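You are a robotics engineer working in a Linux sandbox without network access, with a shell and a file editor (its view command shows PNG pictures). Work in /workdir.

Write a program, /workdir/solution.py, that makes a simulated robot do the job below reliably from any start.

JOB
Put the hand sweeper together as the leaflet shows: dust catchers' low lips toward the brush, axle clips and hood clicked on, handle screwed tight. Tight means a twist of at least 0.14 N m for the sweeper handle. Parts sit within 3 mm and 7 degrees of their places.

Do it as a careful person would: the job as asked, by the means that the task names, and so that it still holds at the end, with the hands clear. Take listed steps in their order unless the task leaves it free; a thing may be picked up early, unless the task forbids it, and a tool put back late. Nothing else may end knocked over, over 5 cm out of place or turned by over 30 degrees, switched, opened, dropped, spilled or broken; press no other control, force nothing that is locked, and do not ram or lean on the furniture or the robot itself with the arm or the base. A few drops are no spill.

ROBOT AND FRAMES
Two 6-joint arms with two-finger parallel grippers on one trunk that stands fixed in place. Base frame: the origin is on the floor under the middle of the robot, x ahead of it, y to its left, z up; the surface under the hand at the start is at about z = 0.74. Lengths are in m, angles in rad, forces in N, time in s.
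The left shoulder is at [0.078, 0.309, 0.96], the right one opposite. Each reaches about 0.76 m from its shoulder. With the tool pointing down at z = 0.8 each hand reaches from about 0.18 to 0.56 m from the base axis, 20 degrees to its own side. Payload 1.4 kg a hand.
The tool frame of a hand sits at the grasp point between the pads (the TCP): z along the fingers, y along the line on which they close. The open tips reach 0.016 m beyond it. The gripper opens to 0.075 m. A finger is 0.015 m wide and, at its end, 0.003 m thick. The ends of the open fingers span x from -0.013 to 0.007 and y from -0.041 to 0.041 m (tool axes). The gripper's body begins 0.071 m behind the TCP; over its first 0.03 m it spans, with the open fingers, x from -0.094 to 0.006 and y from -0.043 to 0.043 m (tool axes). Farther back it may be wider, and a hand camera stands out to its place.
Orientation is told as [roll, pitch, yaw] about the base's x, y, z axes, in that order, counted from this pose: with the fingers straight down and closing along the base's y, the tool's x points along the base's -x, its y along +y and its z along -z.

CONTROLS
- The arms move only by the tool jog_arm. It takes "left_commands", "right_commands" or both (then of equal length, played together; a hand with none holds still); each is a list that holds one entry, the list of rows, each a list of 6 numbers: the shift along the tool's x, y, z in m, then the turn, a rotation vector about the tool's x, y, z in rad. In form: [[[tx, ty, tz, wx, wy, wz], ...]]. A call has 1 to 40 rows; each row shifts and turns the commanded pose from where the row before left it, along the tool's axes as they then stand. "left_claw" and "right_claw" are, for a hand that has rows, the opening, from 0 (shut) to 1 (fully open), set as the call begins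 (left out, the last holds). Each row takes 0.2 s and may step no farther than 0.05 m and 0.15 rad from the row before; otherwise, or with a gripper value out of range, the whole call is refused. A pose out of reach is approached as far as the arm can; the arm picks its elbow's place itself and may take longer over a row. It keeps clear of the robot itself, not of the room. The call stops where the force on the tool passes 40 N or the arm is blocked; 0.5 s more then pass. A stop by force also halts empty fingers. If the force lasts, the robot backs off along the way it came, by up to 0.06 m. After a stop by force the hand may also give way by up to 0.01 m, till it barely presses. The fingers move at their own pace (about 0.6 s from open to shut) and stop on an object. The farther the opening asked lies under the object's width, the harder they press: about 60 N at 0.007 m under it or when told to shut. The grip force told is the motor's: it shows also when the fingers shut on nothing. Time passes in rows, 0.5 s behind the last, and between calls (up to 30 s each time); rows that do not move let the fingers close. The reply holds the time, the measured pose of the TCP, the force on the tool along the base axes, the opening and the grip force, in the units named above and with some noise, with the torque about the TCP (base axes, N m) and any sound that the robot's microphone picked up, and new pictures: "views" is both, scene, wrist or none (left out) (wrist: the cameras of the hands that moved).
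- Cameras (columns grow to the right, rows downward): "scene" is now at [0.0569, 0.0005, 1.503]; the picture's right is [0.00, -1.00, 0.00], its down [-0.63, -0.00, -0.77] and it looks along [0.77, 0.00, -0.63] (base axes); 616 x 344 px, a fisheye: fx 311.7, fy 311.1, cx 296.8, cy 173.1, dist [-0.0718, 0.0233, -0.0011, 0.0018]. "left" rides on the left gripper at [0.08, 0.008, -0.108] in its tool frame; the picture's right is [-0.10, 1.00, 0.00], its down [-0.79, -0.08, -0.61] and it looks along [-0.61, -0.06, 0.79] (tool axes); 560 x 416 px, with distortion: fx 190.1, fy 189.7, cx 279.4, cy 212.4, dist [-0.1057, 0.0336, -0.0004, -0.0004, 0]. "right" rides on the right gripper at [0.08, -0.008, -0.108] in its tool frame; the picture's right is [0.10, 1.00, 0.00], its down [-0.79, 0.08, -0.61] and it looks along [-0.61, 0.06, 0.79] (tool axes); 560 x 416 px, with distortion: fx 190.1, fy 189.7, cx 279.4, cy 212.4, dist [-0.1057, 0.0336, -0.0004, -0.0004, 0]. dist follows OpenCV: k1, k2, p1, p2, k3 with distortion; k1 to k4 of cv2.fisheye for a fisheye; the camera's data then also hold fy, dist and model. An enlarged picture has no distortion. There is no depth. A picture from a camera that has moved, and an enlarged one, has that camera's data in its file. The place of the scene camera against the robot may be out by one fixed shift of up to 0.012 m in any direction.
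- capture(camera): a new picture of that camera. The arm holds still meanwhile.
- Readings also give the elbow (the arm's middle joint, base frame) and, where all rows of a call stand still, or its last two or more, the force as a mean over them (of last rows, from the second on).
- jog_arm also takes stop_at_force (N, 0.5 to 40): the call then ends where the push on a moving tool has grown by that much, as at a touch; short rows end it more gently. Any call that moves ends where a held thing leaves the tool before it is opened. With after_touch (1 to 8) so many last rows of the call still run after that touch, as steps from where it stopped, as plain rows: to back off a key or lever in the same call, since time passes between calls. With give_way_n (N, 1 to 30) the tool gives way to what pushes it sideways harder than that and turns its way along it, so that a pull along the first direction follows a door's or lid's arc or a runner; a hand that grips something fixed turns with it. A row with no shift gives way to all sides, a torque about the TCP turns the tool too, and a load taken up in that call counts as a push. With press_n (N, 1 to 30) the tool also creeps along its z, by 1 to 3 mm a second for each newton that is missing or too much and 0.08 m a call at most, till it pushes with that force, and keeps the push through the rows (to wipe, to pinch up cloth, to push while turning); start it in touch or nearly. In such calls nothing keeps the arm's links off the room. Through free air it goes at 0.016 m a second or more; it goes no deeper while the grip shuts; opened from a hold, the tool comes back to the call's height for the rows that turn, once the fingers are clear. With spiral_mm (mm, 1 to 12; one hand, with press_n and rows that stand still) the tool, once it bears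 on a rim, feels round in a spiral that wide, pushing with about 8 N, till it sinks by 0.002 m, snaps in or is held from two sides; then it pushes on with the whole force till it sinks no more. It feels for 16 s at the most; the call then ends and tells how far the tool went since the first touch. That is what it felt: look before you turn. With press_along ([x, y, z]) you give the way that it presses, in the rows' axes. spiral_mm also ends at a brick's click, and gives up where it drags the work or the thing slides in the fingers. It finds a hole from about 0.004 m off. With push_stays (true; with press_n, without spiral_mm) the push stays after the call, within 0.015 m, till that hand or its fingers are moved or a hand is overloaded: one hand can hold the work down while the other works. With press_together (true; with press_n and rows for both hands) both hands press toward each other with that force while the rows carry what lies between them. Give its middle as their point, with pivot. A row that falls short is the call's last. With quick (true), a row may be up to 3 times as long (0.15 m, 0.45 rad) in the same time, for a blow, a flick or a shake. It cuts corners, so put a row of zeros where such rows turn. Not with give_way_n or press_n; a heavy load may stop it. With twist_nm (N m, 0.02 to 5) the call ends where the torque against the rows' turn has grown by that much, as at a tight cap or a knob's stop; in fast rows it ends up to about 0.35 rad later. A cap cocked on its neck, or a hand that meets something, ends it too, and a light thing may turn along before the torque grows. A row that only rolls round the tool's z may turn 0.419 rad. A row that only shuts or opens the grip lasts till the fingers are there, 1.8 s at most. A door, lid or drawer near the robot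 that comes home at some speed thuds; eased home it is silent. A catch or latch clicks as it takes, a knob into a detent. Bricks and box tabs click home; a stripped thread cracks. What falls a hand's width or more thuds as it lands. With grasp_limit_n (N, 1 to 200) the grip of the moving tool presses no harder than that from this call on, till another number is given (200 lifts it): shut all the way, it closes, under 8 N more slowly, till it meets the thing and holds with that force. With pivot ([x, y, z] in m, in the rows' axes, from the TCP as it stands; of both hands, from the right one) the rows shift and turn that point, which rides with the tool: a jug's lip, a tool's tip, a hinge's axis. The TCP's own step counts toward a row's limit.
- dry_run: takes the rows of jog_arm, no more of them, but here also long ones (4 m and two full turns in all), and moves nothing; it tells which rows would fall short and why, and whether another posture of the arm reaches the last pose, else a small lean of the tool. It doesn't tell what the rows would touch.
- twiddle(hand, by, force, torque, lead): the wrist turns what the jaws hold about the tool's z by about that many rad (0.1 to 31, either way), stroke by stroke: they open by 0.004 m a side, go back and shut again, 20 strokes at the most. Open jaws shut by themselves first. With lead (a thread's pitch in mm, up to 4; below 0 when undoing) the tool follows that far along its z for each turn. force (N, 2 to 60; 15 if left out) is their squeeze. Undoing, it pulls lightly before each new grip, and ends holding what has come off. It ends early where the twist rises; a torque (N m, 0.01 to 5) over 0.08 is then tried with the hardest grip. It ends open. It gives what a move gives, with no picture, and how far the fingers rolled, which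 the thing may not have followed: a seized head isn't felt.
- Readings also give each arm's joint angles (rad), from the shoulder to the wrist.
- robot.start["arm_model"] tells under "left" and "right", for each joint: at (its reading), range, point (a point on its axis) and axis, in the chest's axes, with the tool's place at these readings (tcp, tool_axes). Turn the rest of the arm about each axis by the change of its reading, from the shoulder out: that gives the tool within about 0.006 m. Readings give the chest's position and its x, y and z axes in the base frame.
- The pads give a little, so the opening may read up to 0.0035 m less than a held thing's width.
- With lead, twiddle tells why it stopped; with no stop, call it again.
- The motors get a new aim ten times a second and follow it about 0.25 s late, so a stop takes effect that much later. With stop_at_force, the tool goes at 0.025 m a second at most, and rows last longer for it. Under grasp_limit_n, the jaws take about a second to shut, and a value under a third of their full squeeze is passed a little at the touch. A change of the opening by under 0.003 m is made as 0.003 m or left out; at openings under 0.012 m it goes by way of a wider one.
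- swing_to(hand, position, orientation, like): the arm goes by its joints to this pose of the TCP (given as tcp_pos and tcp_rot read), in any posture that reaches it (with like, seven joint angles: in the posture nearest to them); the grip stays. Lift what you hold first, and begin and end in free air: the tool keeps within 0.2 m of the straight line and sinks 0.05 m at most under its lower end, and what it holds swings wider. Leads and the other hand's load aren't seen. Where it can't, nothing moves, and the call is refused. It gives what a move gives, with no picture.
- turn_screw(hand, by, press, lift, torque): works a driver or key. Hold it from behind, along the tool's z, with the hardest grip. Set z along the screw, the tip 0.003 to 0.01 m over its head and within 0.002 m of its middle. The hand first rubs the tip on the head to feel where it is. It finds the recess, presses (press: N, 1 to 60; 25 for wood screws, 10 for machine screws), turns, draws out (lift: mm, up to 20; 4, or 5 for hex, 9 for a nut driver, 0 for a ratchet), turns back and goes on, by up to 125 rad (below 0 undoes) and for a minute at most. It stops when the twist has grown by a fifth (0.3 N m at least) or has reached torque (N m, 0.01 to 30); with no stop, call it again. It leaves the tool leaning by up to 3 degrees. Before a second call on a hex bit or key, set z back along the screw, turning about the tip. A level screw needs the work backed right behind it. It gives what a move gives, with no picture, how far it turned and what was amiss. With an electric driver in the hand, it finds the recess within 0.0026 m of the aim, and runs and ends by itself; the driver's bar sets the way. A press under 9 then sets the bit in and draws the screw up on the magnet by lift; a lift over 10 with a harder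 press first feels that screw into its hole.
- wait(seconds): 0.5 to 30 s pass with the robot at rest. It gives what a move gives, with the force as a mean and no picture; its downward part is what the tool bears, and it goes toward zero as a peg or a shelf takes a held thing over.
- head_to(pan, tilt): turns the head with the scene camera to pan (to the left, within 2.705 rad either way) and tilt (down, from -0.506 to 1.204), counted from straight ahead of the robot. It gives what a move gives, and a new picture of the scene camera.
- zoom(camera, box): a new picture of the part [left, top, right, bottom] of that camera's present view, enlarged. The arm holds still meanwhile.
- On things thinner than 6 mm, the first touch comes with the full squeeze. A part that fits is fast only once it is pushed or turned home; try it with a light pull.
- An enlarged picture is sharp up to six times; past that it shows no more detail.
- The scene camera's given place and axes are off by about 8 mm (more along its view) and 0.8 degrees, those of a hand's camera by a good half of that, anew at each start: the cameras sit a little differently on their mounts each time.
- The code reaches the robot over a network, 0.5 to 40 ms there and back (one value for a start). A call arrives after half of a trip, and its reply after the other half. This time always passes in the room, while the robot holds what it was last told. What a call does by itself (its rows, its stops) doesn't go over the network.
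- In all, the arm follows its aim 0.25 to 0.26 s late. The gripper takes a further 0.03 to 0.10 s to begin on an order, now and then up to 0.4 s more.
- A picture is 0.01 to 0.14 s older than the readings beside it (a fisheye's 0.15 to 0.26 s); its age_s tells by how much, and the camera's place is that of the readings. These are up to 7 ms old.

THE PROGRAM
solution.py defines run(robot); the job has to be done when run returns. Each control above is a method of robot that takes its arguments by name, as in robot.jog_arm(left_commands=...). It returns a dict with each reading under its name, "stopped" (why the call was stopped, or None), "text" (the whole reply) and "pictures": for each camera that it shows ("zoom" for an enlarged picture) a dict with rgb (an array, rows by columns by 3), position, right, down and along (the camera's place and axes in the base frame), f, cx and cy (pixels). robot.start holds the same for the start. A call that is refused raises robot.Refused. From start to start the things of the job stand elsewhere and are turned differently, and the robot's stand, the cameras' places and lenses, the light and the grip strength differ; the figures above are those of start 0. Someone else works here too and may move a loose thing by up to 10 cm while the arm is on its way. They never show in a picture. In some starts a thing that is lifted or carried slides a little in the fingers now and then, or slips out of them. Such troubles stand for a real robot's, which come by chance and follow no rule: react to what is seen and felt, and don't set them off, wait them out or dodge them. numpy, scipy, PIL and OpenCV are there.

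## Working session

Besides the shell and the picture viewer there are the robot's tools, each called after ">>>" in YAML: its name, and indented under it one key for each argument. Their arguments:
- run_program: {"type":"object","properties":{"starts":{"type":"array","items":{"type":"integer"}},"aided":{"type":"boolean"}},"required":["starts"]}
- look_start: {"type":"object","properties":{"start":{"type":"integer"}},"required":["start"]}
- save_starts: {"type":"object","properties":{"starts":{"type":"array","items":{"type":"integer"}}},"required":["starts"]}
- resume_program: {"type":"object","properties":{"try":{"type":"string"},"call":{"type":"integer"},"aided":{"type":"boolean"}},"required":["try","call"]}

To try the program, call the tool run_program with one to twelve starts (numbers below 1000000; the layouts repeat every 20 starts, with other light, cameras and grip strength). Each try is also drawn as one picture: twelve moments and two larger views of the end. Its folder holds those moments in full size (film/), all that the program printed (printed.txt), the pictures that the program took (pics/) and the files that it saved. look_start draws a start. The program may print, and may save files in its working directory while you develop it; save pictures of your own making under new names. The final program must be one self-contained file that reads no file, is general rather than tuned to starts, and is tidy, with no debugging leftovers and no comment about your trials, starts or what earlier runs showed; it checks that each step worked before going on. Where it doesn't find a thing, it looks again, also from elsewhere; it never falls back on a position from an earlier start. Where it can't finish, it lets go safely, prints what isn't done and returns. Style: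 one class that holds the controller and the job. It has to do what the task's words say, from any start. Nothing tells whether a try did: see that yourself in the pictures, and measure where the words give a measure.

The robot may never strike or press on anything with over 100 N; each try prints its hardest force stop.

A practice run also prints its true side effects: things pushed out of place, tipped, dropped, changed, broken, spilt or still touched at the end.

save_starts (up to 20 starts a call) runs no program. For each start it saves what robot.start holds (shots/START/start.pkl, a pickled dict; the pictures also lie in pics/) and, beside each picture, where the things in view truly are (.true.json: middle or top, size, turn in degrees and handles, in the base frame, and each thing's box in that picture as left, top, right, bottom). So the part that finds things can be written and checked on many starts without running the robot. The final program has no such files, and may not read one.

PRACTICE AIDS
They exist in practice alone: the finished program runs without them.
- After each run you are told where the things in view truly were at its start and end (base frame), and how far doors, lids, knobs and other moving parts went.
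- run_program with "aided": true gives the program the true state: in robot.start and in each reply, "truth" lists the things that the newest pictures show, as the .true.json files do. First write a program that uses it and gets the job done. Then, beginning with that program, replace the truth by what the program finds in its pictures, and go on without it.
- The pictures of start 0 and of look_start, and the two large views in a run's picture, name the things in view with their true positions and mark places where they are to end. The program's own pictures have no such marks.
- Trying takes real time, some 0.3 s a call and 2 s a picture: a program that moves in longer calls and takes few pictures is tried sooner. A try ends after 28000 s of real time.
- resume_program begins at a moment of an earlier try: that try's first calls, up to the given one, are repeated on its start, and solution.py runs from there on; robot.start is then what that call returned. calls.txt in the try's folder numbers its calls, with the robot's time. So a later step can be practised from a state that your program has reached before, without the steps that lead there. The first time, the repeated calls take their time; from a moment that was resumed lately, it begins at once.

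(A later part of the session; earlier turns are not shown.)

```bash
cd /workdir; sed -n 1,480p src/d_job.py
```

```text
# ---------------------------------------------------------------- the job

ROW_GRAIN = np.repeat([0.1, 0.01], 3)  # The robot takes rows in whole steps of so many mm and degrees.
WRIST_BOX = (160, 80, 400, 260)
FINGER_BOX = (160, 150, 400, 328)
MEETING = (410, 0, 865)
REST = {'left': (230, 480, 990), 'right': (260, -345, 985)}
SCOUTING = ((60, 270), (-60, 270), (-20, 60))
TIGHT = 0.14
FREE_TWIST = 0.07
SEATING_PUSH = 3.5
SLOT_PUSH = 8
FLEX = 0.38
CLIP_TOP = 33.8
ASIDES = np.array([0 * X, 0 * X, X, -X, Y, -Y, 1.8 * X, -1.8 * X])
THREAD_PITCH = 2.5
THREAD_PUSH = 2.5
THREAD_SQUEEZE = 22
HOVER = 24
FAR_PICK = 493
PULLING_COST = 30
HANDY = -50
HOOK_TILTS = (-10, 5, 20, 32, 42, 50)
MOST_SETBACKS = 8
ENOUGH_EDGES = 70
SURROUNDINGS = shape([box((205, 400), (-900, 900), (-40, 400), UNKNOWN),
                      box((-400, 400), (-900, -560), (-40, 900), UNKNOWN)])


class Setback(Exception):
    """A step didn't come out as it should."""


def holds(arm, hold):
    """Whether the fingers are as far apart as on a part in this hold."""
    return max(hold.width - 4.5, 0.3 * hold.width) < arm.opening < hold.width + 1.5


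def sits(sort, place, seat):
    """Whether a part in this pose lies in a seat, any way round that looks the same."""
    misses = (gap(seat, upright(sort, place @ twin, seat[:3, 2])) for twin in sort.twins)
    return any(norm(miss[:3]) < 3.5 and norm(miss[3:]) < 6 for miss in misses)


class SweeperJob:
    """Puts the sweeper together, steering each hand by what its own camera sees."""

    def __init__(self, robot):
        self.robot, self.heard = robot, ''
        self.board = pose((470, 120, 749))
        self.doubt = np.diag(np.r_[10, 10, 4, 0.3, 0.3, 1, np.tile(np.radians([0.8, 1, 1.5, 2, 2, 2]), 2)] ** 2)
        self.left, self.right = self.arms = [
            SimpleNamespace(side=side, slots=slice(first, first + 6), offsets=np.zeros(6), lead=np.zeros(6),
                            lags=np.array([-FRICTION, FRICTION]), joints=np.zeros(6), load=None, push=0,
                            parked=False, astray=False, unsure=False, unseen=0)
            for side, first in (('left', 6), ('right', 12))]
        self.read(robot.start)
        for arm in self.arms:
            arm.aim, arm.goal, arm.seen_at = arm.told, arm.joints, arm.joints
            arm.lens = view_of(robot.start['pictures'][arm.side])
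            arm.mount = arm.told_mount = inverse(arm.told) @ arm.lens.told
        self.ground = SimpleNamespace(form=board_shape(), pose=pose())
        self.frame = SimpleNamespace(form=frame_shape(), pose=pose(NEST))
        stands = ([(WHEEL, stand) for stand in WHEEL_STANDS] + [(COMB, stand) for stand in COMB_STANDS]
                  + [(ROLLER, ROLLER_STAND), (HANDLE, HANDLE_STAND)])
        self.parts = [SimpleNamespace(kind=sort, form=sort.form, pose=stand and pose(stand), goal=None,
                                      stands=bool(stand), awkward=False, pulls=0, failed=collections.Counter())
                      for sort, stand in stands + [(sort, None) for sort in (HOOD, CATCHER, CATCHER, CLIP, CLIP)]]

    # ------------------------------------------------------------ moving

    def read(self, reply):
        self.heard += reply.get('heard') or ''
        for arm in self.arms:
            axes = Rotation.from_euler('xyz', reply[arm.side + '_tcp_rot']).as_matrix() @ DOWN
            arm.opening = reply[arm.side + '_gripper_width'] * 1000
            arm.angles = reply[arm.side + '_joint angles']
            arm.twist = reply[arm.side + '_wrist_torque'][2]
            arm.force = np.array(reply.get(arm.side + '_mean force', reply[arm.side + '_ft_force']))
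            self.note_pose(arm, pose(np.array(reply[arm.side + '_tcp_pos']) * 1000, axes))

    def note_pose(self, arm, told):
        swing, arm.told, arm.joints = arm.joints[0], told, joints_of(arm.side, told)[0]
        arm.play = np.clip(arm.joints[0] - swing, -BACKLASH, BACKLASH)
        arm.joints[0] -= arm.play
        if arm.load:
            arm.load.pose = self.where(arm) @ arm.grip

    def where(self, arm, joints=None):
        """The tool's true pose over the board, for joint angles as the motors tell them."""
        return inverse(self.board) @ tool_of(arm.side, (arm.joints if joints is None else joints) + arm.offsets)

    def joints_for(self, arm, tool):
        return joints_of(arm.side, self.board @ tool)[0] - arm.offsets

    def send(self, arm, aims, opening=None, **options):
        """Lead the commanded pose through the joint angles in aims."""
        rows = []
        for joints in aims:
            end = tool_of(arm.side, np.clip(joints, JOINT_LOW, JOINT_HIGH))
            whole = gap(arm.aim, end)
            for count in range(int(max(norm(whole[:3]) / 48, norm(whole[3:]) / 8.3)) + 1, 0, -1):
                step = np.round(screw_of(inverse(arm.aim) @ end) / count / ROW_GRAIN) * ROW_GRAIN
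                arm.aim = arm.aim @ screw(step)
                rows.append([*step[:3] / 1000, *np.radians(step[3:])])
        if opening is not None:
            options[arm.side + '_claw'] = float(np.clip(opening / 75, 0, 1))
        for first in range(0, len(rows), 40):
            reply = self.robot.jog_arm(**{arm.side + '_commands': [rows[first:first + 40]]}, **options)
            self.read(reply)
            trouble = reply['stopped'] or next((reply[key] for key in reply
                                                if 'out of reach' in key and not arm.astray), None)
            if trouble:
                for each in self.arms:
                    each.aim, each.goal, each.lead, each.astray = each.told, each.joints, np.zeros(6), True
                raise Setback(f'the {arm.side} arm stopped: {trouble}')

    def bearing(self, arm):
        """What the aim needs on top to bear the load's weight and to push down as wanted."""
        point, weight = (arm.grip[:3, 3], arm.load.kind.weight) if arm.load else (PAD, 0)
        return give(arm.side, arm.goal, point, weight - arm.push) if weight or arm.push else 0

    def drive(self, arm, path, pace=1.0, free=True, **options):
        """Ease along a path of joint angles, leading each joint by its friction, which free moves tell."""
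        path, arm.parked = np.array([arm.goal] + list(path)), False
        tools = [tool_of(arm.side, joints) for joints in path]
        steps = np.array([gap(a, b) for a, b in zip(tools, tools[1:])])
        lengths = np.maximum(np.linalg.norm(steps[:, :3], axis=1) / 42, np.linalg.norm(steps[:, 3:], axis=1) / 7.5)
        marks = np.r_[0, np.cumsum(lengths + 1e-6)]
        count = int(marks[-1] * 1.57 / pace) + 1
        aims = []
        for mark in marks[-1] * (1 - np.cos(np.pi * np.arange(1, count + 1) / count)) / 2:
            joints = np.array([np.interp(mark, marks, column) for column in path.T])
            arm.lead = np.clip(arm.lead + 4 * (joints - arm.goal), *arm.lags)
            arm.goal = joints
            aims.append(joints + arm.lead + self.bearing(arm))
        self.send(arm, aims, **options)
        if free:
            steady = (arm.lags == arm.lead) & ((path[-1] - path[max(len(path) - 3, 0)]) * [[-1], [1]] > 0.015)
            arm.lags = arm.lags + 0.25 * steady * np.clip(arm.goal - arm.joints, -0.008, 0.008)

    def line(self, arm, start, end):
        """Joint angles along the straight way between two tool poses."""
        first, last = self.joints_for(arm, start), self.joints_for(arm, end)
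        count = int(max(norm(end[:3, 3] - start[:3, 3]) / 15, np.abs(last - first).max() / 0.1)) + 1
        path = []
        for share in np.arange(1, count + 1) / count:
            axes = self.where(arm, first + share * (last - first))[:3, :3]
            path.append(self.joints_for(arm, pose(start[:3, 3] + share * (end[:3, 3] - start[:3, 3]), axes)))
        return path

    def move(self, arm, tool, pace=0.2, **options):
        self.drive(arm, self.line(arm, self.where(arm, arm.goal), tool), pace, **options)

    def shift(self, arm, way, pace=0.2):
        self.move(arm, shifted(self.where(arm, arm.goal), way), pace, free=False)

    def settle(self, arm):
        """Lead the joints that friction keeps a little off their goals somewhat harder."""
        for _ in range(2):
            if 1.5 < norm(gap(self.where(arm), self.where(arm, arm.goal))[:3]) < 8:
                miss = arm.goal - arm.joints
                lead = np.where(miss * arm.lead > 0, arm.lead + miss, np.where(miss > 0, arm.lags[1], arm.lags[0]))
                arm.lead = np.where(np.abs(miss) > 0.002, lead, arm.lead)
                self.send(arm, [arm.goal + arm.lead + self.bearing(arm)])

    def rates(self, arm):
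        """How the load's pose changes with each joint."""
        return np.transpose([gap(arm.load.pose, self.where(arm, arm.joints + nudge) @ arm.grip)
                             for nudge in np.eye(6) * 1e-5]) * 1e5

    def rest_joints(self, arm):
        """Aim each joint at where it stands, in the middle of its friction."""
        arm.goal, arm.lead = arm.joints, np.r_[arm.play, arm.lags.mean(0)[1:]]

    def square_up(self, arm, place):
        """Coax the wrist through its friction till the load is neither aside of a place nor turned from it.

        The shoulder's swing stays as it is: it has play, which only a picture tells.
        """
        rates = self.rates(arm)
        measure = np.array([np.r_[unit(rates[:3, 0]), 0, 0, 0], np.r_[0, 0, 0, 1.3 * Z]])
        lead, start = np.zeros(6), arm.joints
        for _ in range(6):
            self.rest_joints(arm)
            arm.goal = np.r_[arm.joints[0], start[1:4], arm.joints[4:]]
            miss = measure @ gap(arm.load.pose, place)
            if np.abs(miss).max() < 0.25:
                break
            step = np.r_[0, 0, 0, 0, np.linalg.solve(measure @ rates[:, 4:], miss)]
            way, lag = np.sign(step), np.where(step > 0, arm.lags[1], arm.lags[0])
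            lead = np.where(np.abs(step) > 0.001, way * np.maximum(way * lead + 0.0015, way * lag - 0.001), arm.lead)
            self.send(arm, [arm.goal + step + lead + self.bearing(arm)])
        self.rest_joints(arm)

    def glide(self, arm, place):
        """A step of the load down to a place, by two joints that never turn back, so their friction stays the same."""
        rates, way = self.rates(arm)[:3], gap(arm.load.pose, place)[:3]
        if way[2] < 0:
            pitch = min(np.linalg.lstsq(rates[:, [1, 3]], way, rcond=None)[0][1], 0)
            step = np.array([0, (way[2] - rates[2, 3] * pitch) / rates[2, 1], 0, pitch, 0, 0])
            arm.lead[[1, 3]] = arm.lags[1, 1], arm.lags[0, 3]
            self.send(arm, [arm.goal + share * step + arm.lead + self.bearing(arm) for share in (0.5, 0.9, 1)])
            arm.goal = arm.goal + step

    def set_jaws(self, arm, opening, rows=3, **options):
        self.send(arm, [joints_of(arm.side, arm.aim)[0]] * rows, opening, **options)

    def travel(self, arm, tool, **options):
        """Up, across just above whatever is in the way, and down to a tool pose."""
        start = self.where(arm, arm.goal)
        opening = max(arm.opening, options.get('opening', 0))
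        wanted = min(22, self.room(arm, start, opening, 25) + 25) if norm(gap(start, tool)[:3]) < 30 else 22
        for height in np.arange(min(start[2, 3], tool[2, 3]), 260, 15):
            a, b = (shifted(end, Z * max(height - end[2, 3], 0)) for end in (start, tool))
            across = self.line(arm, a, b)
            if all(self.room(arm, self.where(arm, joints), opening, 25) > wanted
                   for joints in [self.joints_for(arm, a)] + across):
                break
        self.drive(arm, self.line(arm, start, a) + across + self.line(arm, b, tool), **options)

    def park(self, arm):
        """Take a hand out of the way. After a stop, this also makes its commanded pose known again."""
        if not arm.parked:
            self.travel(arm, inverse(self.board) @ pose(REST[arm.side], DOWN))
        if arm.astray:
            self.read(self.robot.swing_to(hand=arm.side, position=[value / 1000 for value in REST[arm.side]],
                                          orientation=[0, 0, 0], like=list(arm.angles)))
            arm.aim, arm.goal, arm.lead = pose(REST[arm.side], DOWN), arm.joints, np.zeros(6)
        arm.parked, arm.astray = True, False

    def room(self, arm, tool, opening, far=8, alone=False):
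        """How near the hand, with its load, would come to the things on the board."""
        centres, radii = hand_balls(round(opening))
        if arm.load:
            centres = np.r_[centres, carry(arm.grip, arm.load.form.dots)]
            radii = np.r_[radii, np.zeros(len(arm.load.form.dots))]
        other = self.other(arm)
        bodies = self.bodies(arm.load, other.load) if alone else self.bodies(arm.load) + [self.hand(other)]
        return clearance(bodies, carry(tool, centres), radii, far)

    def other(self, arm):
        return self.right if arm is self.left else self.left

    # ------------------------------------------------------------ seeing

    def bodies(self, *without):
        return [(thing.form, thing.pose) for thing in [self.ground, self.frame] + self.parts
                if thing.pose is not None and all(thing is not other for other in without)]

    def hand(self, arm):
        return hand_shape(round(arm.opening, 1)), self.where(arm)

    def hands(self):
        return [self.hand(arm) for arm in self.arms]

    def picture(self, camera, frame=None):
        if frame is None:
            return view_of(self.robot.capture(camera=camera)['pictures'][camera])
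        return view_of(self.robot.zoom(camera=camera, box=[float(edge) for edge in frame])['pictures']['zoom'])

    def find_mount(self, arm):
        """Where the hand's camera really sits, from the look of the fingers."""
        self.set_jaws(arm, 70)
        view = self.picture(arm.side, FINGER_BOX)
        view.pose = arm.mount
        fit = wide_fit(view, [(hand_shape(round(arm.opening, 1)), pose())], [], arm.mount, [4, 4, 8, .3, .3, .3])
        arm.mount = inverse(fit.motion) @ arm.mount
        return fit

    def survey(self, first=False):
        """Enlarged views of both halves of the board from the head, with the hands out of the way."""
        for arm in self.arms:
            self.park(arm)
        whole = view_of(self.robot.head_to(pan=0.25, tilt=1.0)['pictures']['scene'])
        whole.pose, whole.hidden_by = inverse(self.board) @ whole.told, self.hands()
        fit = wide_fit(whole, self.bodies(), [], pose(), [45, 45, 5, .7, .7, 3] if first else [12, 12, 12, .7, .7, 1])
        if fit.share < 0.5:
            raise Setback('the work board is not in sight')
        whole.pose = inverse(fit.motion) @ whole.pose
        if first:
            seen, eye = whole.told @ inverse(whole.pose), whole.told[:3, 3]
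            place = eye + (seen[:3, 3] - eye) * (self.board[2, 3] - eye[2]) / (seen[2, 3] - eye[2])
            self.board = pose((place + seen[:3, 3]) / 2 * [1, 1, 0] + self.board[2, 3] * Z, turn(turn_of(seen) * Z))
        views = []
        for middle in pixels_of(whole, [(0, 230, 0), (0, -210, 0)]):
            view = self.picture('scene', np.r_[middle - 92, np.minimum(middle + 92, whole.size)])
            axes = whole.pose[:3, :3] @ whole.told[:3, :3].T @ view.told[:3, :3]
            view.pose, view.hidden_by = pose(whole.pose[:3, 3], axes), self.hands()
            fit = wide_fit(view, self.bodies(), [], pose(), [5, 5, 8, .7, .7, .7])
            view.pose = inverse(fit.motion) @ view.pose
            views.append(view)
        return views

    def scout(self, arm, far, aside):
        """A view from a hand's camera, held high over its own side of the board."""
        self.park(self.other(arm))
        self.travel(arm, pose((far, aside if arm is self.left else -aside, 170), turn(-30 * Y) @ DOWN))
        return self.look(arm)

    def spot_missing(self, views):
        for part in self.parts:
            if part.pose is None:
                fits = [fit for view in views for fit in [spot(view, part.kind, self.bodies())] if fit]
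                fit = max(fits, key=lambda fit: fit.worth, default=None)
                if fit and fit.share > 0.5 and fit.count > 25:
                    part.pose = fit.pose

    def search(self):
        """Look for the missing parts from the head, and then from closer by."""
        self.spot_missing(self.survey())
        for arm, (far, aside) in itertools.product(self.arms, SCOUTING):
            if any(part.pose is None for part in self.parts):
                self.spot_missing([self.scout(arm, far, aside)])

    def sensitivity(self, arm):
        """How the tool's true pose changes with the board's pose and the joints' offsets."""
        tool, table = self.where(arm), np.zeros((6, 18))
        table[:, :6] = np.transpose([gap(tool, screw(nudge) @ tool) for nudge in np.eye(6) * 1e-3]) * 1e3
        table[:, arm.slots] = np.transpose([gap(tool, self.where(arm, arm.joints + nudge))
                                            for nudge in np.eye(6) * 1e-5]) * 1e5
        return table

    def framing(self, arm, part):
        """The part of a hand camera's picture that holds the fingertips, their surroundings and a part."""
        local = carry(inverse(self.where(arm) @ arm.mount) @ part.pose, part.form.dots)
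        pixels = to_pixels(arm.lens, local[local[:, 2] > 0.4 * np.linalg.norm(local, axis=1)])
        pixels = np.r_[pixels - 25, pixels + 25, np.reshape(WRIST_BOX, (2, 2))].clip(0, arm.lens.size)
        return np.r_[pixels.min(0), pixels.max(0)]

    def look(self, arm, part=None):
        """A picture from a hand's camera, enlarged round a part if one is given, that tells where the hand is."""
        view = self.picture(arm.side, part and self.framing(arm, part))
        self.note_pose(arm, view.told @ inverse(arm.told_mount))
        drift = np.zeros(18)
        drift[:3] = 0.4
        drift[arm.slots] = np.minimum(0.002 + 0.01 * np.abs(arm.joints - arm.seen_at).max(), 0.007)
        self.doubt, arm.seen_at = self.doubt + np.diag(drift ** 2), arm.joints
        view.sure = self.take_bearings(arm, view)
        if part and not view.sure:
            whole = self.look(arm)
            if norm(gap(view.told, whole.told)) > 0.7:  # The arm was still swaying.
                view = self.picture(arm.side, self.framing(arm, part))
            view.sure = whole.sure
        view.pose, view.hidden_by = self.where(arm) @ arm.mount, self.hands()
        return view

    def take_bearings(self, arm, view):
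        """Correct the board's pose and the joints' offsets by the fixed things in a view (a Kalman step)."""
        table, tool = self.sensitivity(arm), self.where(arm)
        view.pose, view.hidden_by = tool @ arm.mount, self.hands()
        marks = [self.ground, self.frame] + [part for part in self.parts
                                             if part.goal is not None and part.kind.spin is None]
        fit = None
        for more in (0, 1, 3):
            doubt = self.doubt + np.diag(np.r_[np.full(3, 3.0), 0, 0, 0.3, np.full(12, 0.005)] * more) ** 2
            trial = wide_fit(view, [(mark.form, mark.pose) for mark in marks], self.bodies(*marks), pose(tool[:3, 3]),
                             1.2 * np.sqrt(np.diag(table @ doubt @ table.T)))
            if not fit or trial.share > fit.share + 0.06:
                fit, before = trial, doubt
            if fit.share > 0.66 or fit.count < ENOUGH_EDGES / 2:
                break
        if fit.share < 0.55 or fit.count < (ENOUGH_EDGES if fit.share < 0.85 else ENOUGH_EDGES / 2):
            return False
        noise = fit.doubt + np.diag([0.1, 0.1, 0.1, 0.05, 0.05, 0.05]) ** 2
        gain, so_far = before @ table.T @ np.linalg.inv(table @ before @ table.T + noise), np.zeros(18)
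        for _ in range(3):
            step = gain @ (gap(self.where(arm), inverse(fit.motion) @ tool) + table @ so_far) - so_far
            self.board, so_far = self.board @ inverse(screw(step[:6])), so_far + step
            for each in self.arms:
                each.offsets = each.offsets + step[each.slots]
        self.doubt = before - gain @ table @ before
        for each in self.arms:
            self.note_pose(each, each.told)
        return True

    def refit(self, view, part, shift, tilt):
        """Measure a part's pose anew. Tells whether it was seen."""
        shift, tilt = ((1.2, 1, 0.2), 0.2) if part.stands else (shift, tilt)
        fit = fit_part(view, part.kind, part.pose, self.bodies(part), shift, tilt)
        seen = fit.share > 0.52 and fit.count > 20
        if seen:
            part.pose = fit.pose
        return seen

    def find_again(self, view, part):
        """Measure a loose part whose pose is only roughly known, or find where it has gone to."""
        if part.stands and self.refit(view, part, 0, 0):
            return
        sort, bodies, part.stands = part.kind, self.bodies(part), False
        fits = [fit_loose(view, sort, part.pose, bodies, 4)]
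        if fits[0].share < 0.75 or fits[0].count < 30:
            fits += filter(None, [spot(view, sort, bodies)])
        best = max(fits, key=lambda fit: fit.worth)
        twins = sorted([best.pose, best.pose @ HALF_TURN], key=lambda twin: norm(gap(part.pose, twin)[3:]))
        twins = twins if sort is CATCHER else twins[:1]
        best = max((fit_loose(view, sort, twin, bodies, 2) for twin in twins), key=lambda fit: fit.worth)
        if best.share < 0.55 or best.count < 25:
            part.pose = None
            raise Setback(f'the {sort.name} is not where it was')
        part.pose = best.pose

    def refit_frame(self, view):
        """The frame has a little play in its nest, and takes the fitted parts along."""
        fitted = [part for part in self.parts if part.goal is not None]
        rigid = [self.frame] + [part for part in fitted if part.kind.clicks]
        fit = fine_fit([view], [(thing.form, thing.pose) for thing in rigid], self.bodies(*rigid), self.frame.pose,
                       [0.7, 0.7, 0.4, 0.05, 0.05, 0.25], reaches=(4, 2))
        if fit.share > 0.5:
            for thing in [self.frame] + fitted:
                thing.pose = fit.motion @ thing.pose

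    def refit_load(self, view, arm, slack=1.0):
        """Measure how the hand holds its load, which may have slid or swung between the pads."""
        part, pad, best = arm.load, shifted(self.where(arm), self.where(arm)[:3, :3] @ PAD), None
        for wide in (slack, 4):
            spread = np.minimum(wide * np.array([1.5, 0.6, 1.5, 1, 3, 1]), [9, 1, 9, 1.5, 20, 1.5])
            fit = wide_fit(view, [(part.form, part.pose)], self.bodies(part), pad, spread)
            if not best or fit.share > best.share + 0.08:
                best = fit
            if best.share > 0.62:
                break
        seen = best.share > 0.38 and best.count > 15
        if seen:
            part.pose = upright(part.kind, best.motion @ part.pose, part.pose[:3, 2])
            arm.grip = inverse(self.where(arm)) @ part.pose
        return seen

    # ------------------------------------------------------------ planning

    def strain(self, arm, tool):
        """How near a tool pose lies to the end of the arm's range: 0 well within, over 5 beyond it."""
        tool = self.board @ tool
        joints, stretch = joints_of(arm.side, tool)
        joints = joints - arm.offsets
        spare = np.minimum(joints - JOINT_LOW, JOINT_HIGH - joints)
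        spare[2] = 1 if stretch > 200 and joints[2] > JOINT_LOW[2] + 0.05 else 0
        strain = max((stretch - 470) / 7.5, (0.25 - spare.min()) * 28, 0)
        return max(strain, (22 - trunk_room(arm.side, joints)) / 2.5) if tool[0, 3] < 420 and strain < 6 else strain

    def ways(self, part, place, pairs):
        """Those (arm, hold) pairs with which a part can be taken from or put at a pose, each with its cost."""
        found, bodies = [], self.bodies(part) + [(SURROUNDINGS, pose())]
        for arm, hold in pairs:
            tool, lenient = place @ hold.tool, float(arm.load is part or part.awkward)
            if (place[:3, :3] @ hold.way)[2] > -0.4:
                continue
            strain = self.strain(arm, tool)
            if strain < 5 + lenient:
                nearby = [shifted(tool, -HOVER * place[:3, :3] @ hold.way), shifted(tool, 30 * Z)]
                nearby += [place @ step @ hold.tool for step in hold.onward]
                strain = max(strain, *(self.strain(arm, each) for each in nearby))
            if strain < 5 + lenient:
                centres, radii = hand_balls(round(hold.width + JAW_PLAY))
                room = clearance(bodies, carry(tool, centres[~TIPS]), radii[~TIPS], 8)
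                tips = clearance(bodies, carry(tool, centres[TIPS]) + 3 * Z, radii[TIPS], 8)
                if room > 1.5 - 1.5 * lenient and tips > 1.8 - 1.5 * lenient:
                    cost = (hold.cost + strain + strain ** 2 / 5 + max(8 - room, 0) + 2 * max(3.5 - tips, 0)
                            + part.failed[arm.side, id(hold)])
                    found.append(SimpleNamespace(arm=arm, hold=hold, place=place, cost=cost))
        return found

    def meeting(self, part, giver, taker):
        """The cost and the pose in the air at which a part can go from one hand to the other, or None."""
        centres, radii = hand_balls(round(taker.hold.width + JAW_PLAY))
        hand = hand_shape(round(giver.hold.width + JAW_PLAY)), giver.hold.tool
        if clearance([hand], carry(taker.hold.tool, centres), radii) < 7:
            return None
        left, right = (way.hold.tool[:3, 2] for way in sorted((giver, taker), key=lambda way: way.arm.side))
        across, up = unit(right - left), -unit(right + left)
        axes, choices = np.array([np.cross(across, up), across, up]), []
        for pitch, yaw, roll in itertools.product((-40, -20, 0), (-25, 0, 25), (-15, 0, 15)):
            place = inverse(self.board) @ pose(MEETING, turn(yaw * Z) @ turn(pitch * Y) @ turn(roll * X) @ axes)
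            strain = sum(self.strain(way.arm, shifted(place @ way.hold.tool, -back * place[:3, :3] @ way.hold.way))
                         for way in (giver, taker) for back in (0, 50))
            choices.append((strain + (abs(pitch + 20) + abs(yaw) + abs(roll)) / 40, place))
        for cost, place in sorted(choices, key=lambda choice: choice[0])[:4]:
            if cost < 6 and all(self.room(way.arm, place @ way.hold.tool, 60, 20, alone=True) > 15
                                for way in (giver, taker)):
                return cost, place
```

```bash
cd /workdir; sed -n 481,980p src/d_job.py
```

```text
        return None

    def route(self, part, starts, ends):
        """The cheapest way from one of starts to one of ends, by one hand or from hand to hand, or None."""
        routes = [SimpleNamespace(cost=start.cost + end.cost, first=start, then='put', place=end.place)
                  for start in starts for end in ends if start.arm is end.arm and start.hold is end.hold]
        pairs = sorted(((start.cost + end.cost + 8, start, end) for start in starts for end in ends
                        if start.arm is not end.arm), key=lambda pair: pair[0])
        for cost, start, end in pairs[:60]:
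            if any(route.cost < cost for route in routes):
                break
            met = self.meeting(part, start, end)
            if met:
                routes.append(SimpleNamespace(cost=cost + met[0], first=start, then='pass', place=met[1], taker=end))
        return min(routes, key=lambda route: route.cost, default=None)

    def free_places(self, part, lies):
        """Poses in which a part can be laid on the bare board, the nearest first."""
        taken, used, found = np.zeros((1200, 600), np.uint8), collections.Counter(), []
        for form, place in self.bodies(part):
            for corners in (carry(place, hull) for hull in form.hulls):
                if corners[:, 2].max() > 2:
                    cv2.fillConvexPoly(taken, cv2.convexHull((corners[:, :2] + (300, 600)).astype(np.int32)), 1)
        taken = cv2.dilate(taken, cv2.getStructuringElement(cv2.MORPH_ELLIPSE, (19, 19)))
        for lie, yaw in itertools.product(lies, range(0, 360, 30)):
            lie = turned(lie, yaw * Z)
            outline = carry(lie, part.form.dots)[:, :2].astype(int)
            for x, y in itertools.product(range(-120, 121, 40), range(-360, 361, 36)):
                feet = outline + (x, y)
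                if (np.abs(feet) < (158, 400)).all() and not taken[feet[:, 1] + 600, feet[:, 0] + 300].any():
                    found.append((norm((x, y) - part.pose[:2, 3]) + 2 * abs(x - HANDY), yaw, shifted(lie, (x, y, 0))))
        for _, yaw, place in sorted(found, key=lambda item: item[0]):
            slot = yaw, round(place[2, 1]), round(place[1, 3] / 150)
            used[slot] += 1
            if used[slot] == 1:
                yield place

    def strokes(self, part):
        """Strokes of a fingertip that would bring a part to a handier place, the most useful first, with costs."""
        dots, bodies, found = carry(part.pose, part.form.dots), self.bodies(part), []
        outline = carry(inverse(part.pose), np.c_[dots[:, :2], dots[:, 2].clip(0) + 5])
        pairs = [(arm, hold) for arm in self.arms for hold in part.kind.holds]
        for yaw, share in itertools.product(range(0, 360, 30), (0.1, 0.5, 0.9)):
            way = turn(yaw * Z) @ X
            across = dots @ np.cross(Z, way)
            off = np.abs(across - across.min() - share * np.ptp(across))
            touch = dots[np.argmin(dots @ way + 3 * off)]
            place, length = part.pose, 0
            while length < 60 and clearance(bodies, carry(place, outline), 0, 1) > -3:
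                place, length = pushed(part.form, place, touch + length * way, 5 * way), length + 5
            if length >= 20 and (np.abs(carry(place, part.form.middle)[:2]) < BOARD_HALF - 15).all():
                place = laid_flat(place[:3, 3] + 1000 * Z, part.kind, place)
                cost = min([grasp.cost for grasp in self.ways(part, place, pairs)], default=20)
                gain = abs(part.pose[0, 3] - HANDY) - abs(place[0, 3] - HANDY)
                found.append((cost - gain / 15, touch, way, length, place))
        return sorted(found, key=lambda stroke: stroke[0])

    def way_to_pull(self, part):
        """The best route for hooking the shut fingertips behind a part and drawing it nearer, or None."""
        centres, radii = hand_balls(0)
        routes = []
        for cost, touch, way, length, place in self.strokes(part):
            if any(route.cost < PULLING_COST + cost + 4 for route in routes):
                break
            pairs = []
            for arm, aside, tilt, roll in itertools.product(self.arms, (-25, 0, 25), HOOK_TILTS, (-60, 0, 60)):
                out = touch - carry(inverse(self.board), first_joint(arm.side))
                axes = turn((math.degrees(math.atan2(out[1], out[0])) + aside) * Z) @ turn(-tilt * Y) @ turn(roll * Z)
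                tips = centres[TIPS] @ (axes @ DOWN).T
                tool, run_up = pose([*touch[:2], 3] - tips[tips[:, 2].argmin()], axes @ DOWN), 0
                while clearance([(part.form, part.pose)], carry(tool, centres), radii, 4) < 3.5 and run_up < 40:
                    tool, run_up = shifted(tool, -3 * way), run_up + 3
                stroke = (length + run_up - 4) * way
                pairs.append((arm, SimpleNamespace(
                    tool=inverse(part.pose) @ tool, way=-part.pose[2, :3], width=-JAW_PLAY, stroke=stroke,
                    cost=run_up / 4 + abs(roll) / 50, onward=[pose(stroke @ part.pose[:3, :3])])))
            for hook in self.ways(part, part.pose, pairs):
                end = shifted(part.pose @ hook.hold.tool, hook.hold.stroke)
                if clearance(self.bodies(part), carry(end, centres), radii, 3) > 2:
                    routes.append(SimpleNamespace(cost=PULLING_COST + cost + hook.cost, first=hook, then='pull',
                                                  place=place))
        return min(routes, key=lambda route: route.cost, default=None)

    def plan(self, part, goal):
        """The cheapest route of a part to its goal, if need be with a stop on the board."""
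        sort = part.kind
        pairs = [(arm, hold) for arm in self.arms for hold in sort.holds]
        held = [(arm, altered(arm.hold, tool=inverse(arm.grip))) for arm in self.arms if arm.load is part]
        starts = [SimpleNamespace(arm=arm, hold=hold, cost=0) for arm, hold in held] or [
            way for twin in (sort.twins if sort is HANDLE or sort.spin and not part.stands else [pose()])
            for way in self.ways(part, part.pose @ twin, pairs)]
        place = shifted(self.frame.pose @ goal, sort.drop * Z)
        ends = [end for twin in sort.twins
                for end in self.ways(part, place @ twin, [pair for pair in pairs + held if pair[1].final])]
        routes = list(filter(None, [self.route(part, starts, ends)]))
        if starts and not (routes and routes[0].cost < 25):
            for place in itertools.islice(self.free_places(part, sort.flat), 80):
                lay = min(((start.cost + way.cost, start) for start in starts
                           for way in self.ways(part, place, [(start.arm, start.hold)])),
                          key=lambda pair: pair[0], default=None)
                onward = lay and self.route(part, self.ways(part, place, pairs), ends)
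                if onward:
                    routes.append(SimpleNamespace(cost=lay[0] + onward.cost + 10, first=lay[1], then='lay', place=place))
                if len(routes) > 8:
                    break
        route = min(routes, key=lambda route: route.cost, default=None)
        if held or part.stands:
            return route
        if route:
            stretch = joints_of(route.first.arm.side, self.board @ route.first.place @ route.first.hold.tool)[1]
            if stretch < FAR_PICK or part.pulls > 1:
                return route
        return self.way_to_pull(part) or route

    # ------------------------------------------------------------ handling

    def close_in(self, arm, part, hold):
        """Bring the open fingers round a part by sight."""
        self.park(self.other(arm))
        if arm.astray:
            self.park(arm)
        part.failed[arm.side, id(hold)] += 2
        opening, planned = hold.width + JAW_PLAY, part.pose
        tool, table = part.pose @ hold.tool, self.sensitivity(arm)[:3]
        wary = 3 * math.sqrt(np.trace(table @ self.doubt @ table.T))
        above = shifted(tool, -20 * part.pose[:3, :3] @ hold.way + 25 * Z)
        while self.room(arm, above, opening, 60, alone=True) < min(wary + 12, 45) and above[2, 3] < 200:
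            above = shifted(above, 10 * Z)
        self.travel(arm, above, opening=opening)
        self.find_again(self.look(arm, part), part)
        part.pose = upright(part.kind, part.pose, planned[:3, 2])
        moved_by = gap(planned, part.pose)
        if norm(moved_by[:3]) > 15 or norm(moved_by[3:]) > 12:
            raise Setback(f'the {part.kind.name} lies otherwise than it seemed')
        for _ in range(3):
            back = -HOVER * part.pose[:3, :3] @ hold.way
            self.move(arm, shifted(part.pose @ hold.tool, back), 0.5)
            self.settle(arm)
            view = self.look(arm, part)
            if not self.refit(view, part, 2, 2):
                self.find_again(view, part)
            part.pose = upright(part.kind, part.pose, planned[:3, 2])
            if norm(gap(self.where(arm), shifted(part.pose @ hold.tool, back))[:3]) < 4:
                break
        self.move(arm, part.pose @ hold.tool, 0.15, free=False)
        self.settle(arm)
        if gap(self.where(arm), part.pose @ hold.tool)[2] < -3:
            self.shift(arm, back)
            raise Setback(f'the fingers do not get down to the {part.kind.name}')

    def pick(self, arm, part, hold):
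        self.close_in(arm, part, hold)
        self.grip(arm, part, hold, part.pose)
        self.shift(arm, 30 * Z)
        self.check_load(arm, self.look(arm, part), 2)

    def pull(self, arm, part, hold, place):
        """Hook the shut fingertips behind a part and draw it to about this place."""
        part.pulls += 1
        self.close_in(arm, part, hold)
        self.shift(arm, hold.stroke, 0.15)
        part.pose = place
        self.shift(arm, 45 * Z - 12 * unit(hold.stroke))
        self.find_again(self.look(arm, part), part)

    def grip(self, arm, part, hold, place):
        """Shut the fingers on a part. They centre it and square it to themselves."""
        grip = inverse(self.where(arm)) @ place
        self.set_jaws(arm, 0, grasp_limit_n=200)
        if not holds(arm, hold):
            self.set_jaws(arm, hold.width + JAW_PLAY)
            self.shift(arm, -35 * place[:3, :3] @ hold.way)
            raise Setback(f'the fingers missed the {part.kind.name}')
        closing, pad = grip[:3, :3] @ hold.tool[:3, 1], carry(grip @ hold.tool, PAD)
        arm.grip = shifted(turned(grip, np.degrees(np.cross(closing, Y)), pad), -pad[1] * Y)
        arm.load, arm.hold, arm.unseen, part.goal, part.stands = part, hold, 0, None, False
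        self.note_pose(arm, arm.told)

    def check_load(self, arm, view, slack=1.0):
        """See and feel that the load is still there."""
        arm.unseen = 0 if holds(arm, arm.hold) and self.refit_load(view, arm, slack) else arm.unseen + 1
        if not holds(arm, arm.hold) or arm.unseen > 2:
            arm.unsure = True
            raise Setback(f'the {arm.load.kind.name} is not in the fingers as it was')

    def let_go(self, arm, play=9):
        """Take the strain off the joints, then open the fingers."""
        arm.load, arm.push, arm.goal, arm.lead = None, 0, arm.joints, np.zeros(6)
        self.send(arm, [joints_of(arm.side, arm.told)[0]])
        self.set_jaws(arm, max(arm.hold.width + play, 13), 2)

    def hand_over(self, giver, place, taker, hold):
        """Hold the load up for the other hand, which closes in on it by sight."""
        part = giver.load
        self.travel(giver, place @ inverse(giver.grip), pace=0.7)
        self.check_load(giver, self.look(giver, part))
        self.travel(taker, shifted(part.pose @ hold.tool, -75 * part.pose[:3, :3] @ hold.way),
                    opening=hold.width + JAW_PLAY)
        error = np.eye(4)
        for spread, back in ((5, 26), (2, 22), (1.5, 0)):
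            view = self.look(taker, part)
            fit = fit_part(view, part.kind, error @ part.pose, self.bodies(part), spread, spread)
            if fit.share < 0.5:
                raise Setback(f'the {taker.side} hand does not see the {part.kind.name}')
            error = fit.pose @ inverse(part.pose)
            self.move(taker, shifted(fit.pose @ hold.tool, -back * fit.pose[:3, :3] @ hold.way), 0.4 if back else 0.15)
        self.grip(taker, part, hold, fit.pose)
        self.let_go(giver, JAW_PLAY)
        self.shift(giver, -60 * part.pose[:3, :3] @ giver.hold.way, 0.4)
        self.park(giver)
        self.check_load(taker, self.look(taker, part), 2)

    def lay_down(self, arm, place):
        part = arm.load
        self.travel(arm, shifted(place, 25 * Z) @ inverse(arm.grip), pace=0.7)
        self.check_load(arm, self.look(arm, part))
        self.move(arm, shifted(place, -Z) @ inverse(arm.grip), 0.15, free=False)
        self.let_go(arm)
        part.pose = place
        self.shift(arm, 35 * Z)

    def line_up(self, arm, goal):
        """Hold the load just over a pose in the frame, by sight."""
        above = shifted(goal, (arm.load.kind.entry + 10) * Z)
        for _ in range(5):
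            self.move(arm, self.frame.pose @ above @ inverse(arm.grip), 0.3)
            view = self.look(arm, arm.load)
            self.refit_frame(view)
            self.check_load(arm, view, 0.5)
            miss = gap(arm.load.pose, self.frame.pose @ above)
            if view.sure and norm(miss[:2]) < 2.5 and miss[2] < 3 and norm(miss[3:]) < 1.3:
                break
        if not view.sure:
            raise Setback('the frame is not seen well enough')
        self.square_up(arm, self.frame.pose @ above)
        miss = gap(arm.load.pose, self.frame.pose @ above)
        if norm(miss[:2]) > 7 or norm(miss[3:]) > 5:
            arm.unsure = True
            raise Setback(f'the {arm.load.kind.name} cannot be lined up in this grip')

    def sink(self, arm, place):
        """Lower the load into the frame in stages, pushing lightly where it sticks. Tells whether it got there."""
        sort = arm.load.kind
        for height in (7, 4, 1.5):
            self.glide(arm, shifted(place, (sort.entry + height) * Z))
        for height in [*np.arange(sort.entry - 3, sort.drop + 2, -6), sort.drop - 1]:
            self.glide(arm, shifted(place, height * Z))
            deep_enough = place[2, 3] + max(height + 3.5, sort.down)
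            pushes = [SEATING_PUSH] + [SLOT_PUSH] * (sort is COMB and not self.on_clip(arm))
            while arm.load.pose[2, 3] > deep_enough - FLEX * max(arm.push - SEATING_PUSH, 0):
                if not pushes:
                    return False
                arm.push = max(arm.push, pushes.pop(0))
                self.drive(arm, [arm.goal] * 2, free=False)
        return holds(arm, arm.hold)

    def on_clip(self, arm):
        """Whether a load that goes between the axle clips has got no lower than their tops."""
        return arm.load.kind in (CATCHER, COMB) and gap(self.frame.pose, arm.load.pose)[2] > CLIP_TOP - 5

    def clicked(self):
        return 'snap' in self.heard or 'click' in self.heard

    def press(self, arm):
        """Push the load straight down, harder and harder, till it clicks."""
        start, per_newton, push = arm.joints, give(arm.side, arm.joints, arm.grip[:3, 3], -1), 8
        while not self.clicked() and push < 50 and norm(arm.force) < 37 and holds(arm, arm.hold):
            push += min(6, 38.5 - norm(arm.force))
            with contextlib.suppress(Setback):  # A hard push may count as being blocked, which ends it.
                self.send(arm, [start + push * per_newton] * 2)
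        if norm(gap(arm.aim, arm.told)[:3]) > 20:
            with contextlib.suppress(Setback):
                self.send(arm, [start + share * push * per_newton for share in (0.6, 0.3, 0.1, 0)])
        arm.goal, arm.lead = start, np.zeros(6)

    def fit_in(self, arm, place):
        """Sink the load into its place, and click it on or start its thread if it is so made. Tells whether it went."""
        sort, self.heard = arm.load.kind, ''
        there = self.sink(arm, place)
        if there and sort.clicks and not self.clicked():
            self.press(arm)
        if there and sort is HANDLE:
            arm.push = THREAD_PUSH
            self.swing(arm, self.where(arm), np.arange(-5, -FIRST_TURN - 1, -5), 0.5)
            there = arm.load.pose[2, 3] < place[2, 3] + sort.drop + 4
        return self.clicked() if sort.clicks else there

    def swing(self, arm, tool, yaws, pace):
        """Take the hand round the boss, through a tool pose turned by each of yaws."""
        path = [self.joints_for(arm, turned(tool, yaw * Z, self.frame.pose[:3, 3])) for yaw in yaws]
        self.drive(arm, path, pace, free=False)

    def put(self, arm, place, goal):
        """Bring the load to its place in the frame, let go, and see that it sits."""
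        part, sort = arm.load, arm.load.kind
        seat = inverse(self.frame.pose) @ shifted(place, -sort.drop * Z)
        self.travel(arm, shifted(self.frame.pose @ seat, (sort.entry + 20) * Z) @ inverse(arm.grip), pace=0.7)
        self.check_load(arm, self.look(arm, part))
        asides, along = [aside for aside in ASIDES if sort is not COMB or not aside[1]], 0
        for _ in ASIDES:
            aimed = shifted(seat, asides[0] + along * Y)
            self.line_up(arm, aimed)
            before = arm.load.pose
            if self.fit_in(arm, self.frame.pose @ aimed):
                break
            if self.on_clip(arm):  # The end that has landed on it is now the higher one.
                along -= 0.6 * np.sign(gap(before, arm.load.pose)[3])
            else:
                asides.append(asides.pop(0))
            arm.push = 0
            self.move(arm, shifted(self.frame.pose @ seat, (sort.entry + 20) * Z) @ inverse(arm.grip))
            if arm.astray:
                raise Setback(f'the {sort.name} does not click on')
        else:
            arm.unsure = True
            raise Setback(f'the {sort.name} catches on the frame')
        self.let_go(arm)
        part.pose, part.goal = shifted(self.frame.pose @ seat, sort.drop * Z * (sort is HANDLE)), goal
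        self.shift(arm, -45 * self.where(arm)[:3, 2] if sort is HANDLE else 36 * Z)
        if not sort.clicks:
            self.check_seat(arm, part)

    def check_seat(self, arm, part):
        """See that a fitted part sits in its place, if need be from a second point; if not, it is loose again."""
        for step in (None, 20 * Z + 15 * Y):
            if step is not None:
                self.shift(arm, step, 0.4)
            view = self.look(arm, part)
            near, far = (fit_part(view, part.kind, part.pose, self.bodies(part), *spread)
                         for spread in ((0.7, 1), (4, 6)))
            if near.share > 0.3 and (far.share < max(near.share + 0.12, 0.6) or sits(part.kind, far.pose, part.pose)):
                if near.share > 0.6 and part.kind is CATCHER:
                    part.pose = shifted(part.pose, np.clip(gap(part.pose, near.pose)[:3], -1.1, 1.1) * [0.5, 1, 0])
                return
        seat, goal, part.pose, part.goal = part.pose, part.goal, far.pose, None
        self.find_again(view, part)
        if not sits(part.kind, part.pose, seat):
            raise Setback(f'the {part.kind.name} does not sit in its place')
        part.pose, part.goal = seat, goal

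    def advance(self, sort, goal):
        """The next step in taking a part of this kind to a goal in the frame. Tells whether it is there."""
        loose = [arm.load for arm in self.arms if arm.load] or [
            part for part in self.parts if part.kind is sort and part.goal is None and part.pose is not None]
        in_the_way = [part for part in loose if (np.abs(gap(self.frame.pose, part.pose)[:2]) < (76, 110)).all()]
        routes = [(route, part) for part in in_the_way or loose[:2] for route in [self.plan(part, goal)] if route]
        if not routes:
            for arm in self.arms:
                arm.unsure = bool(arm.load)
            for part in loose:
                part.awkward = True
                part.pose = part.pose if part.stands or any(arm.load is part for arm in self.arms) else None
            raise Setback(f'no {sort.name} is found within reach')
        route, part = min(routes, key=lambda pair: pair[0].cost)
        arm = route.first.arm
        if route.then == 'pull':
            self.pull(arm, part, route.first.hold, route.place)
        elif arm.load is None:
            part.pose = route.first.place
            self.pick(arm, part, route.first.hold)
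        elif route.then == 'pass':
            self.hand_over(arm, route.place, route.taker.arm, route.taker.hold)
        elif route.then == 'lay':
            self.lay_down(arm, route.place)
        else:
            self.put(arm, route.place, goal)
        return part.goal is goal

    def widest_stroke(self, part):
        """The arm, the hold and the yaws, clockwise from above, of the widest easy stroke on the standing handle."""
        yaws, choices = np.arange(170, -171, -10), []
        for arm, hold in itertools.product(self.arms, [altered(hold, onward=[]) for hold in HANDLE.holds if hold.final]):
            costs = [min([way.cost for way in self.ways(part, shifted(self.frame.pose @ part.goal, 3 * Z)
                                                        @ pose(axes=turn(yaw * Z)), [(arm, hold)])], default=99)
                     for yaw in yaws]
            choices += [(max(costs[first:first + count]) - 0.8 * count, arm, hold, yaws[first:first + count])
                        for count in range(3, 14) for first in range(len(yaws) - count)]
        cost, *stroke = min(choices, key=lambda choice: choice[0])
        if cost > 50:
            raise Setback('no hand can turn the handle')
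        return stroke

    def tighten(self, part):
        """Screw the handle down stroke by stroke, with a grip that slips at a safe twist. Tells whether it is tight."""
        arm, hold, yaws = self.widest_stroke(part)
        arm.hold = hold
        self.park(self.other(arm))
        tool = shifted(self.frame.pose @ part.goal, 3 * Z) @ arm.hold.tool
        first = turned(tool, yaws[0] * Z, self.frame.pose[:3, 3])
        self.travel(arm, shifted(first, -55 * first[:3, 2]), opening=arm.hold.width + JAW_PLAY)
        for back in (25, 0):
            self.look(arm, part)
            self.move(arm, shifted(first, -back * first[:3, 2]), 0.3)
        squeeze, stiff, height = THREAD_SQUEEZE, 0, np.inf
        for _ in range(2200 // (yaws[0] - yaws[-1])):
            self.set_jaws(arm, 0, 1, grasp_limit_n=squeeze)
            if not holds(arm, arm.hold):
                raise Setback('the fingers missed the handle')
            arm.push = THREAD_PUSH
            self.swing(arm, tool, yaws[1:], 0.9)
            twist = arm.twist - FREE_TWIST
            self.let_go(arm, JAW_PLAY)
            seen = self.refit(self.look(arm, part), part, (0.5, 0.5, 2), 0.5)
            before, height = height, (inverse(self.frame.pose @ part.goal) @ part.pose)[2, 3]
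            stiff = stiff + 1 if twist > TIGHT else 0
            if twist > 2 * TIGHT and stiff > 1 and (height < 2.3 or not seen):
                self.shift(arm, -55 * self.where(arm)[:3, 2], 0.4)
                return True
            stalled = seen and before - height < 0.3 * THREAD_PITCH * (yaws[0] - yaws[-1]) / 360
            if twist < 2 * TIGHT and (stiff or stalled and height < 2.3):
                squeeze = min(squeeze + 7, 2.5 * THREAD_SQUEEZE)
            self.swing(arm, tool, yaws[-2::-1], 1.2)
        raise Setback('the handle does not come tight')

    def recover(self):
        """Get back to a known state: empty hands clear, a doubtful load put down, and lost parts found."""
        for arm in self.arms:
            arm.push = 0
            if arm.load and (arm.unsure or not holds(arm, arm.hold)):
                part, arm.unsure = arm.load, False
                if arm.opening > 1:
                    self.set_down(arm)
                    self.find_again(self.look(arm, part), part)
                else:
                    arm.load, part.pose = None, None
        for arm in self.arms:
            if not arm.parked and (arm.astray or not arm.load):
                self.shift(arm, 40 * (Z if arm.load else -self.where(arm)[:3, 2]), 0.4)
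                self.park(arm)
        if any(part.pose is None for part in self.parts) and not any(arm.load for arm in self.arms):
            self.search()

    def set_down(self, arm):
        """Lower a load onto the bare board, as it would lie or else as it hangs, and let go."""
        part, hold = arm.load, altered(arm.hold, tool=inverse(arm.grip))
        hanging = shifted(pose(axes=part.pose[:3, :3]), -Z * (part.form.dots @ part.pose[2, :3]).min())
        for lies in (part.kind.flat, [hanging]):
            for place in self.free_places(part, lies):
                if self.ways(part, place, [(arm, hold)]):
                    self.travel(arm, shifted(place, 40 * Z) @ hold.tool, pace=0.7)
                    self.move(arm, place @ hold.tool, 0.15, free=False)
                    self.let_go(arm, 20)
                    self.shift(arm, -45 * place[:3, :3] @ hold.way)
                    return
        raise Setback(f'there is no place to put the {part.kind.name} down')

    def insist(self, step, *details):
        """Repeat a step till it tells that it is done, recovering from setbacks."""
        setbacks, shaken = 0, False
        for _ in range(30):
            try:
                if shaken:
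                    self.recover()
                shaken = False
                if step(*details):
                    return
            except Setback:
                setbacks, shaken = setbacks + 1, True
                if setbacks > MOST_SETBACKS:
                    raise
        raise Setback('the steps lead nowhere')

    def get_ready(self):
        self.spot_missing(self.survey(first=True))
        for arm in self.arms:
            self.find_mount(arm)
        for arm in (self.right, self.left):
            self.scout(arm, 50, 190)
        return True

    def assemble(self):
        for sort in LEAFLET:
            for goal in sort.goals:
                if not any(part.goal is goal for part in self.parts):
                    self.insist(self.advance, sort, goal)
        self.insist(self.tighten, next(part for part in self.parts if part.kind is HANDLE))

    def run(self):
        try:
            self.insist(self.get_ready)
            self.assemble()
            print('The sweeper is put together.')
        except (Setback, self.robot.Refused) as trouble:
            left = [part.kind.name for part in self.parts if part.goal is None] or ['tightening the handle']
            print(f"Not done: {', '.join(left)} ({trouble}).")
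        for arm in self.arms:
            try:
                if arm.load:
                    self.set_down(arm)
                self.park(arm)
            except (Setback, self.robot.Refused) as trouble:
                print(f'The {arm.side} hand is not clear: {trouble}.')
```

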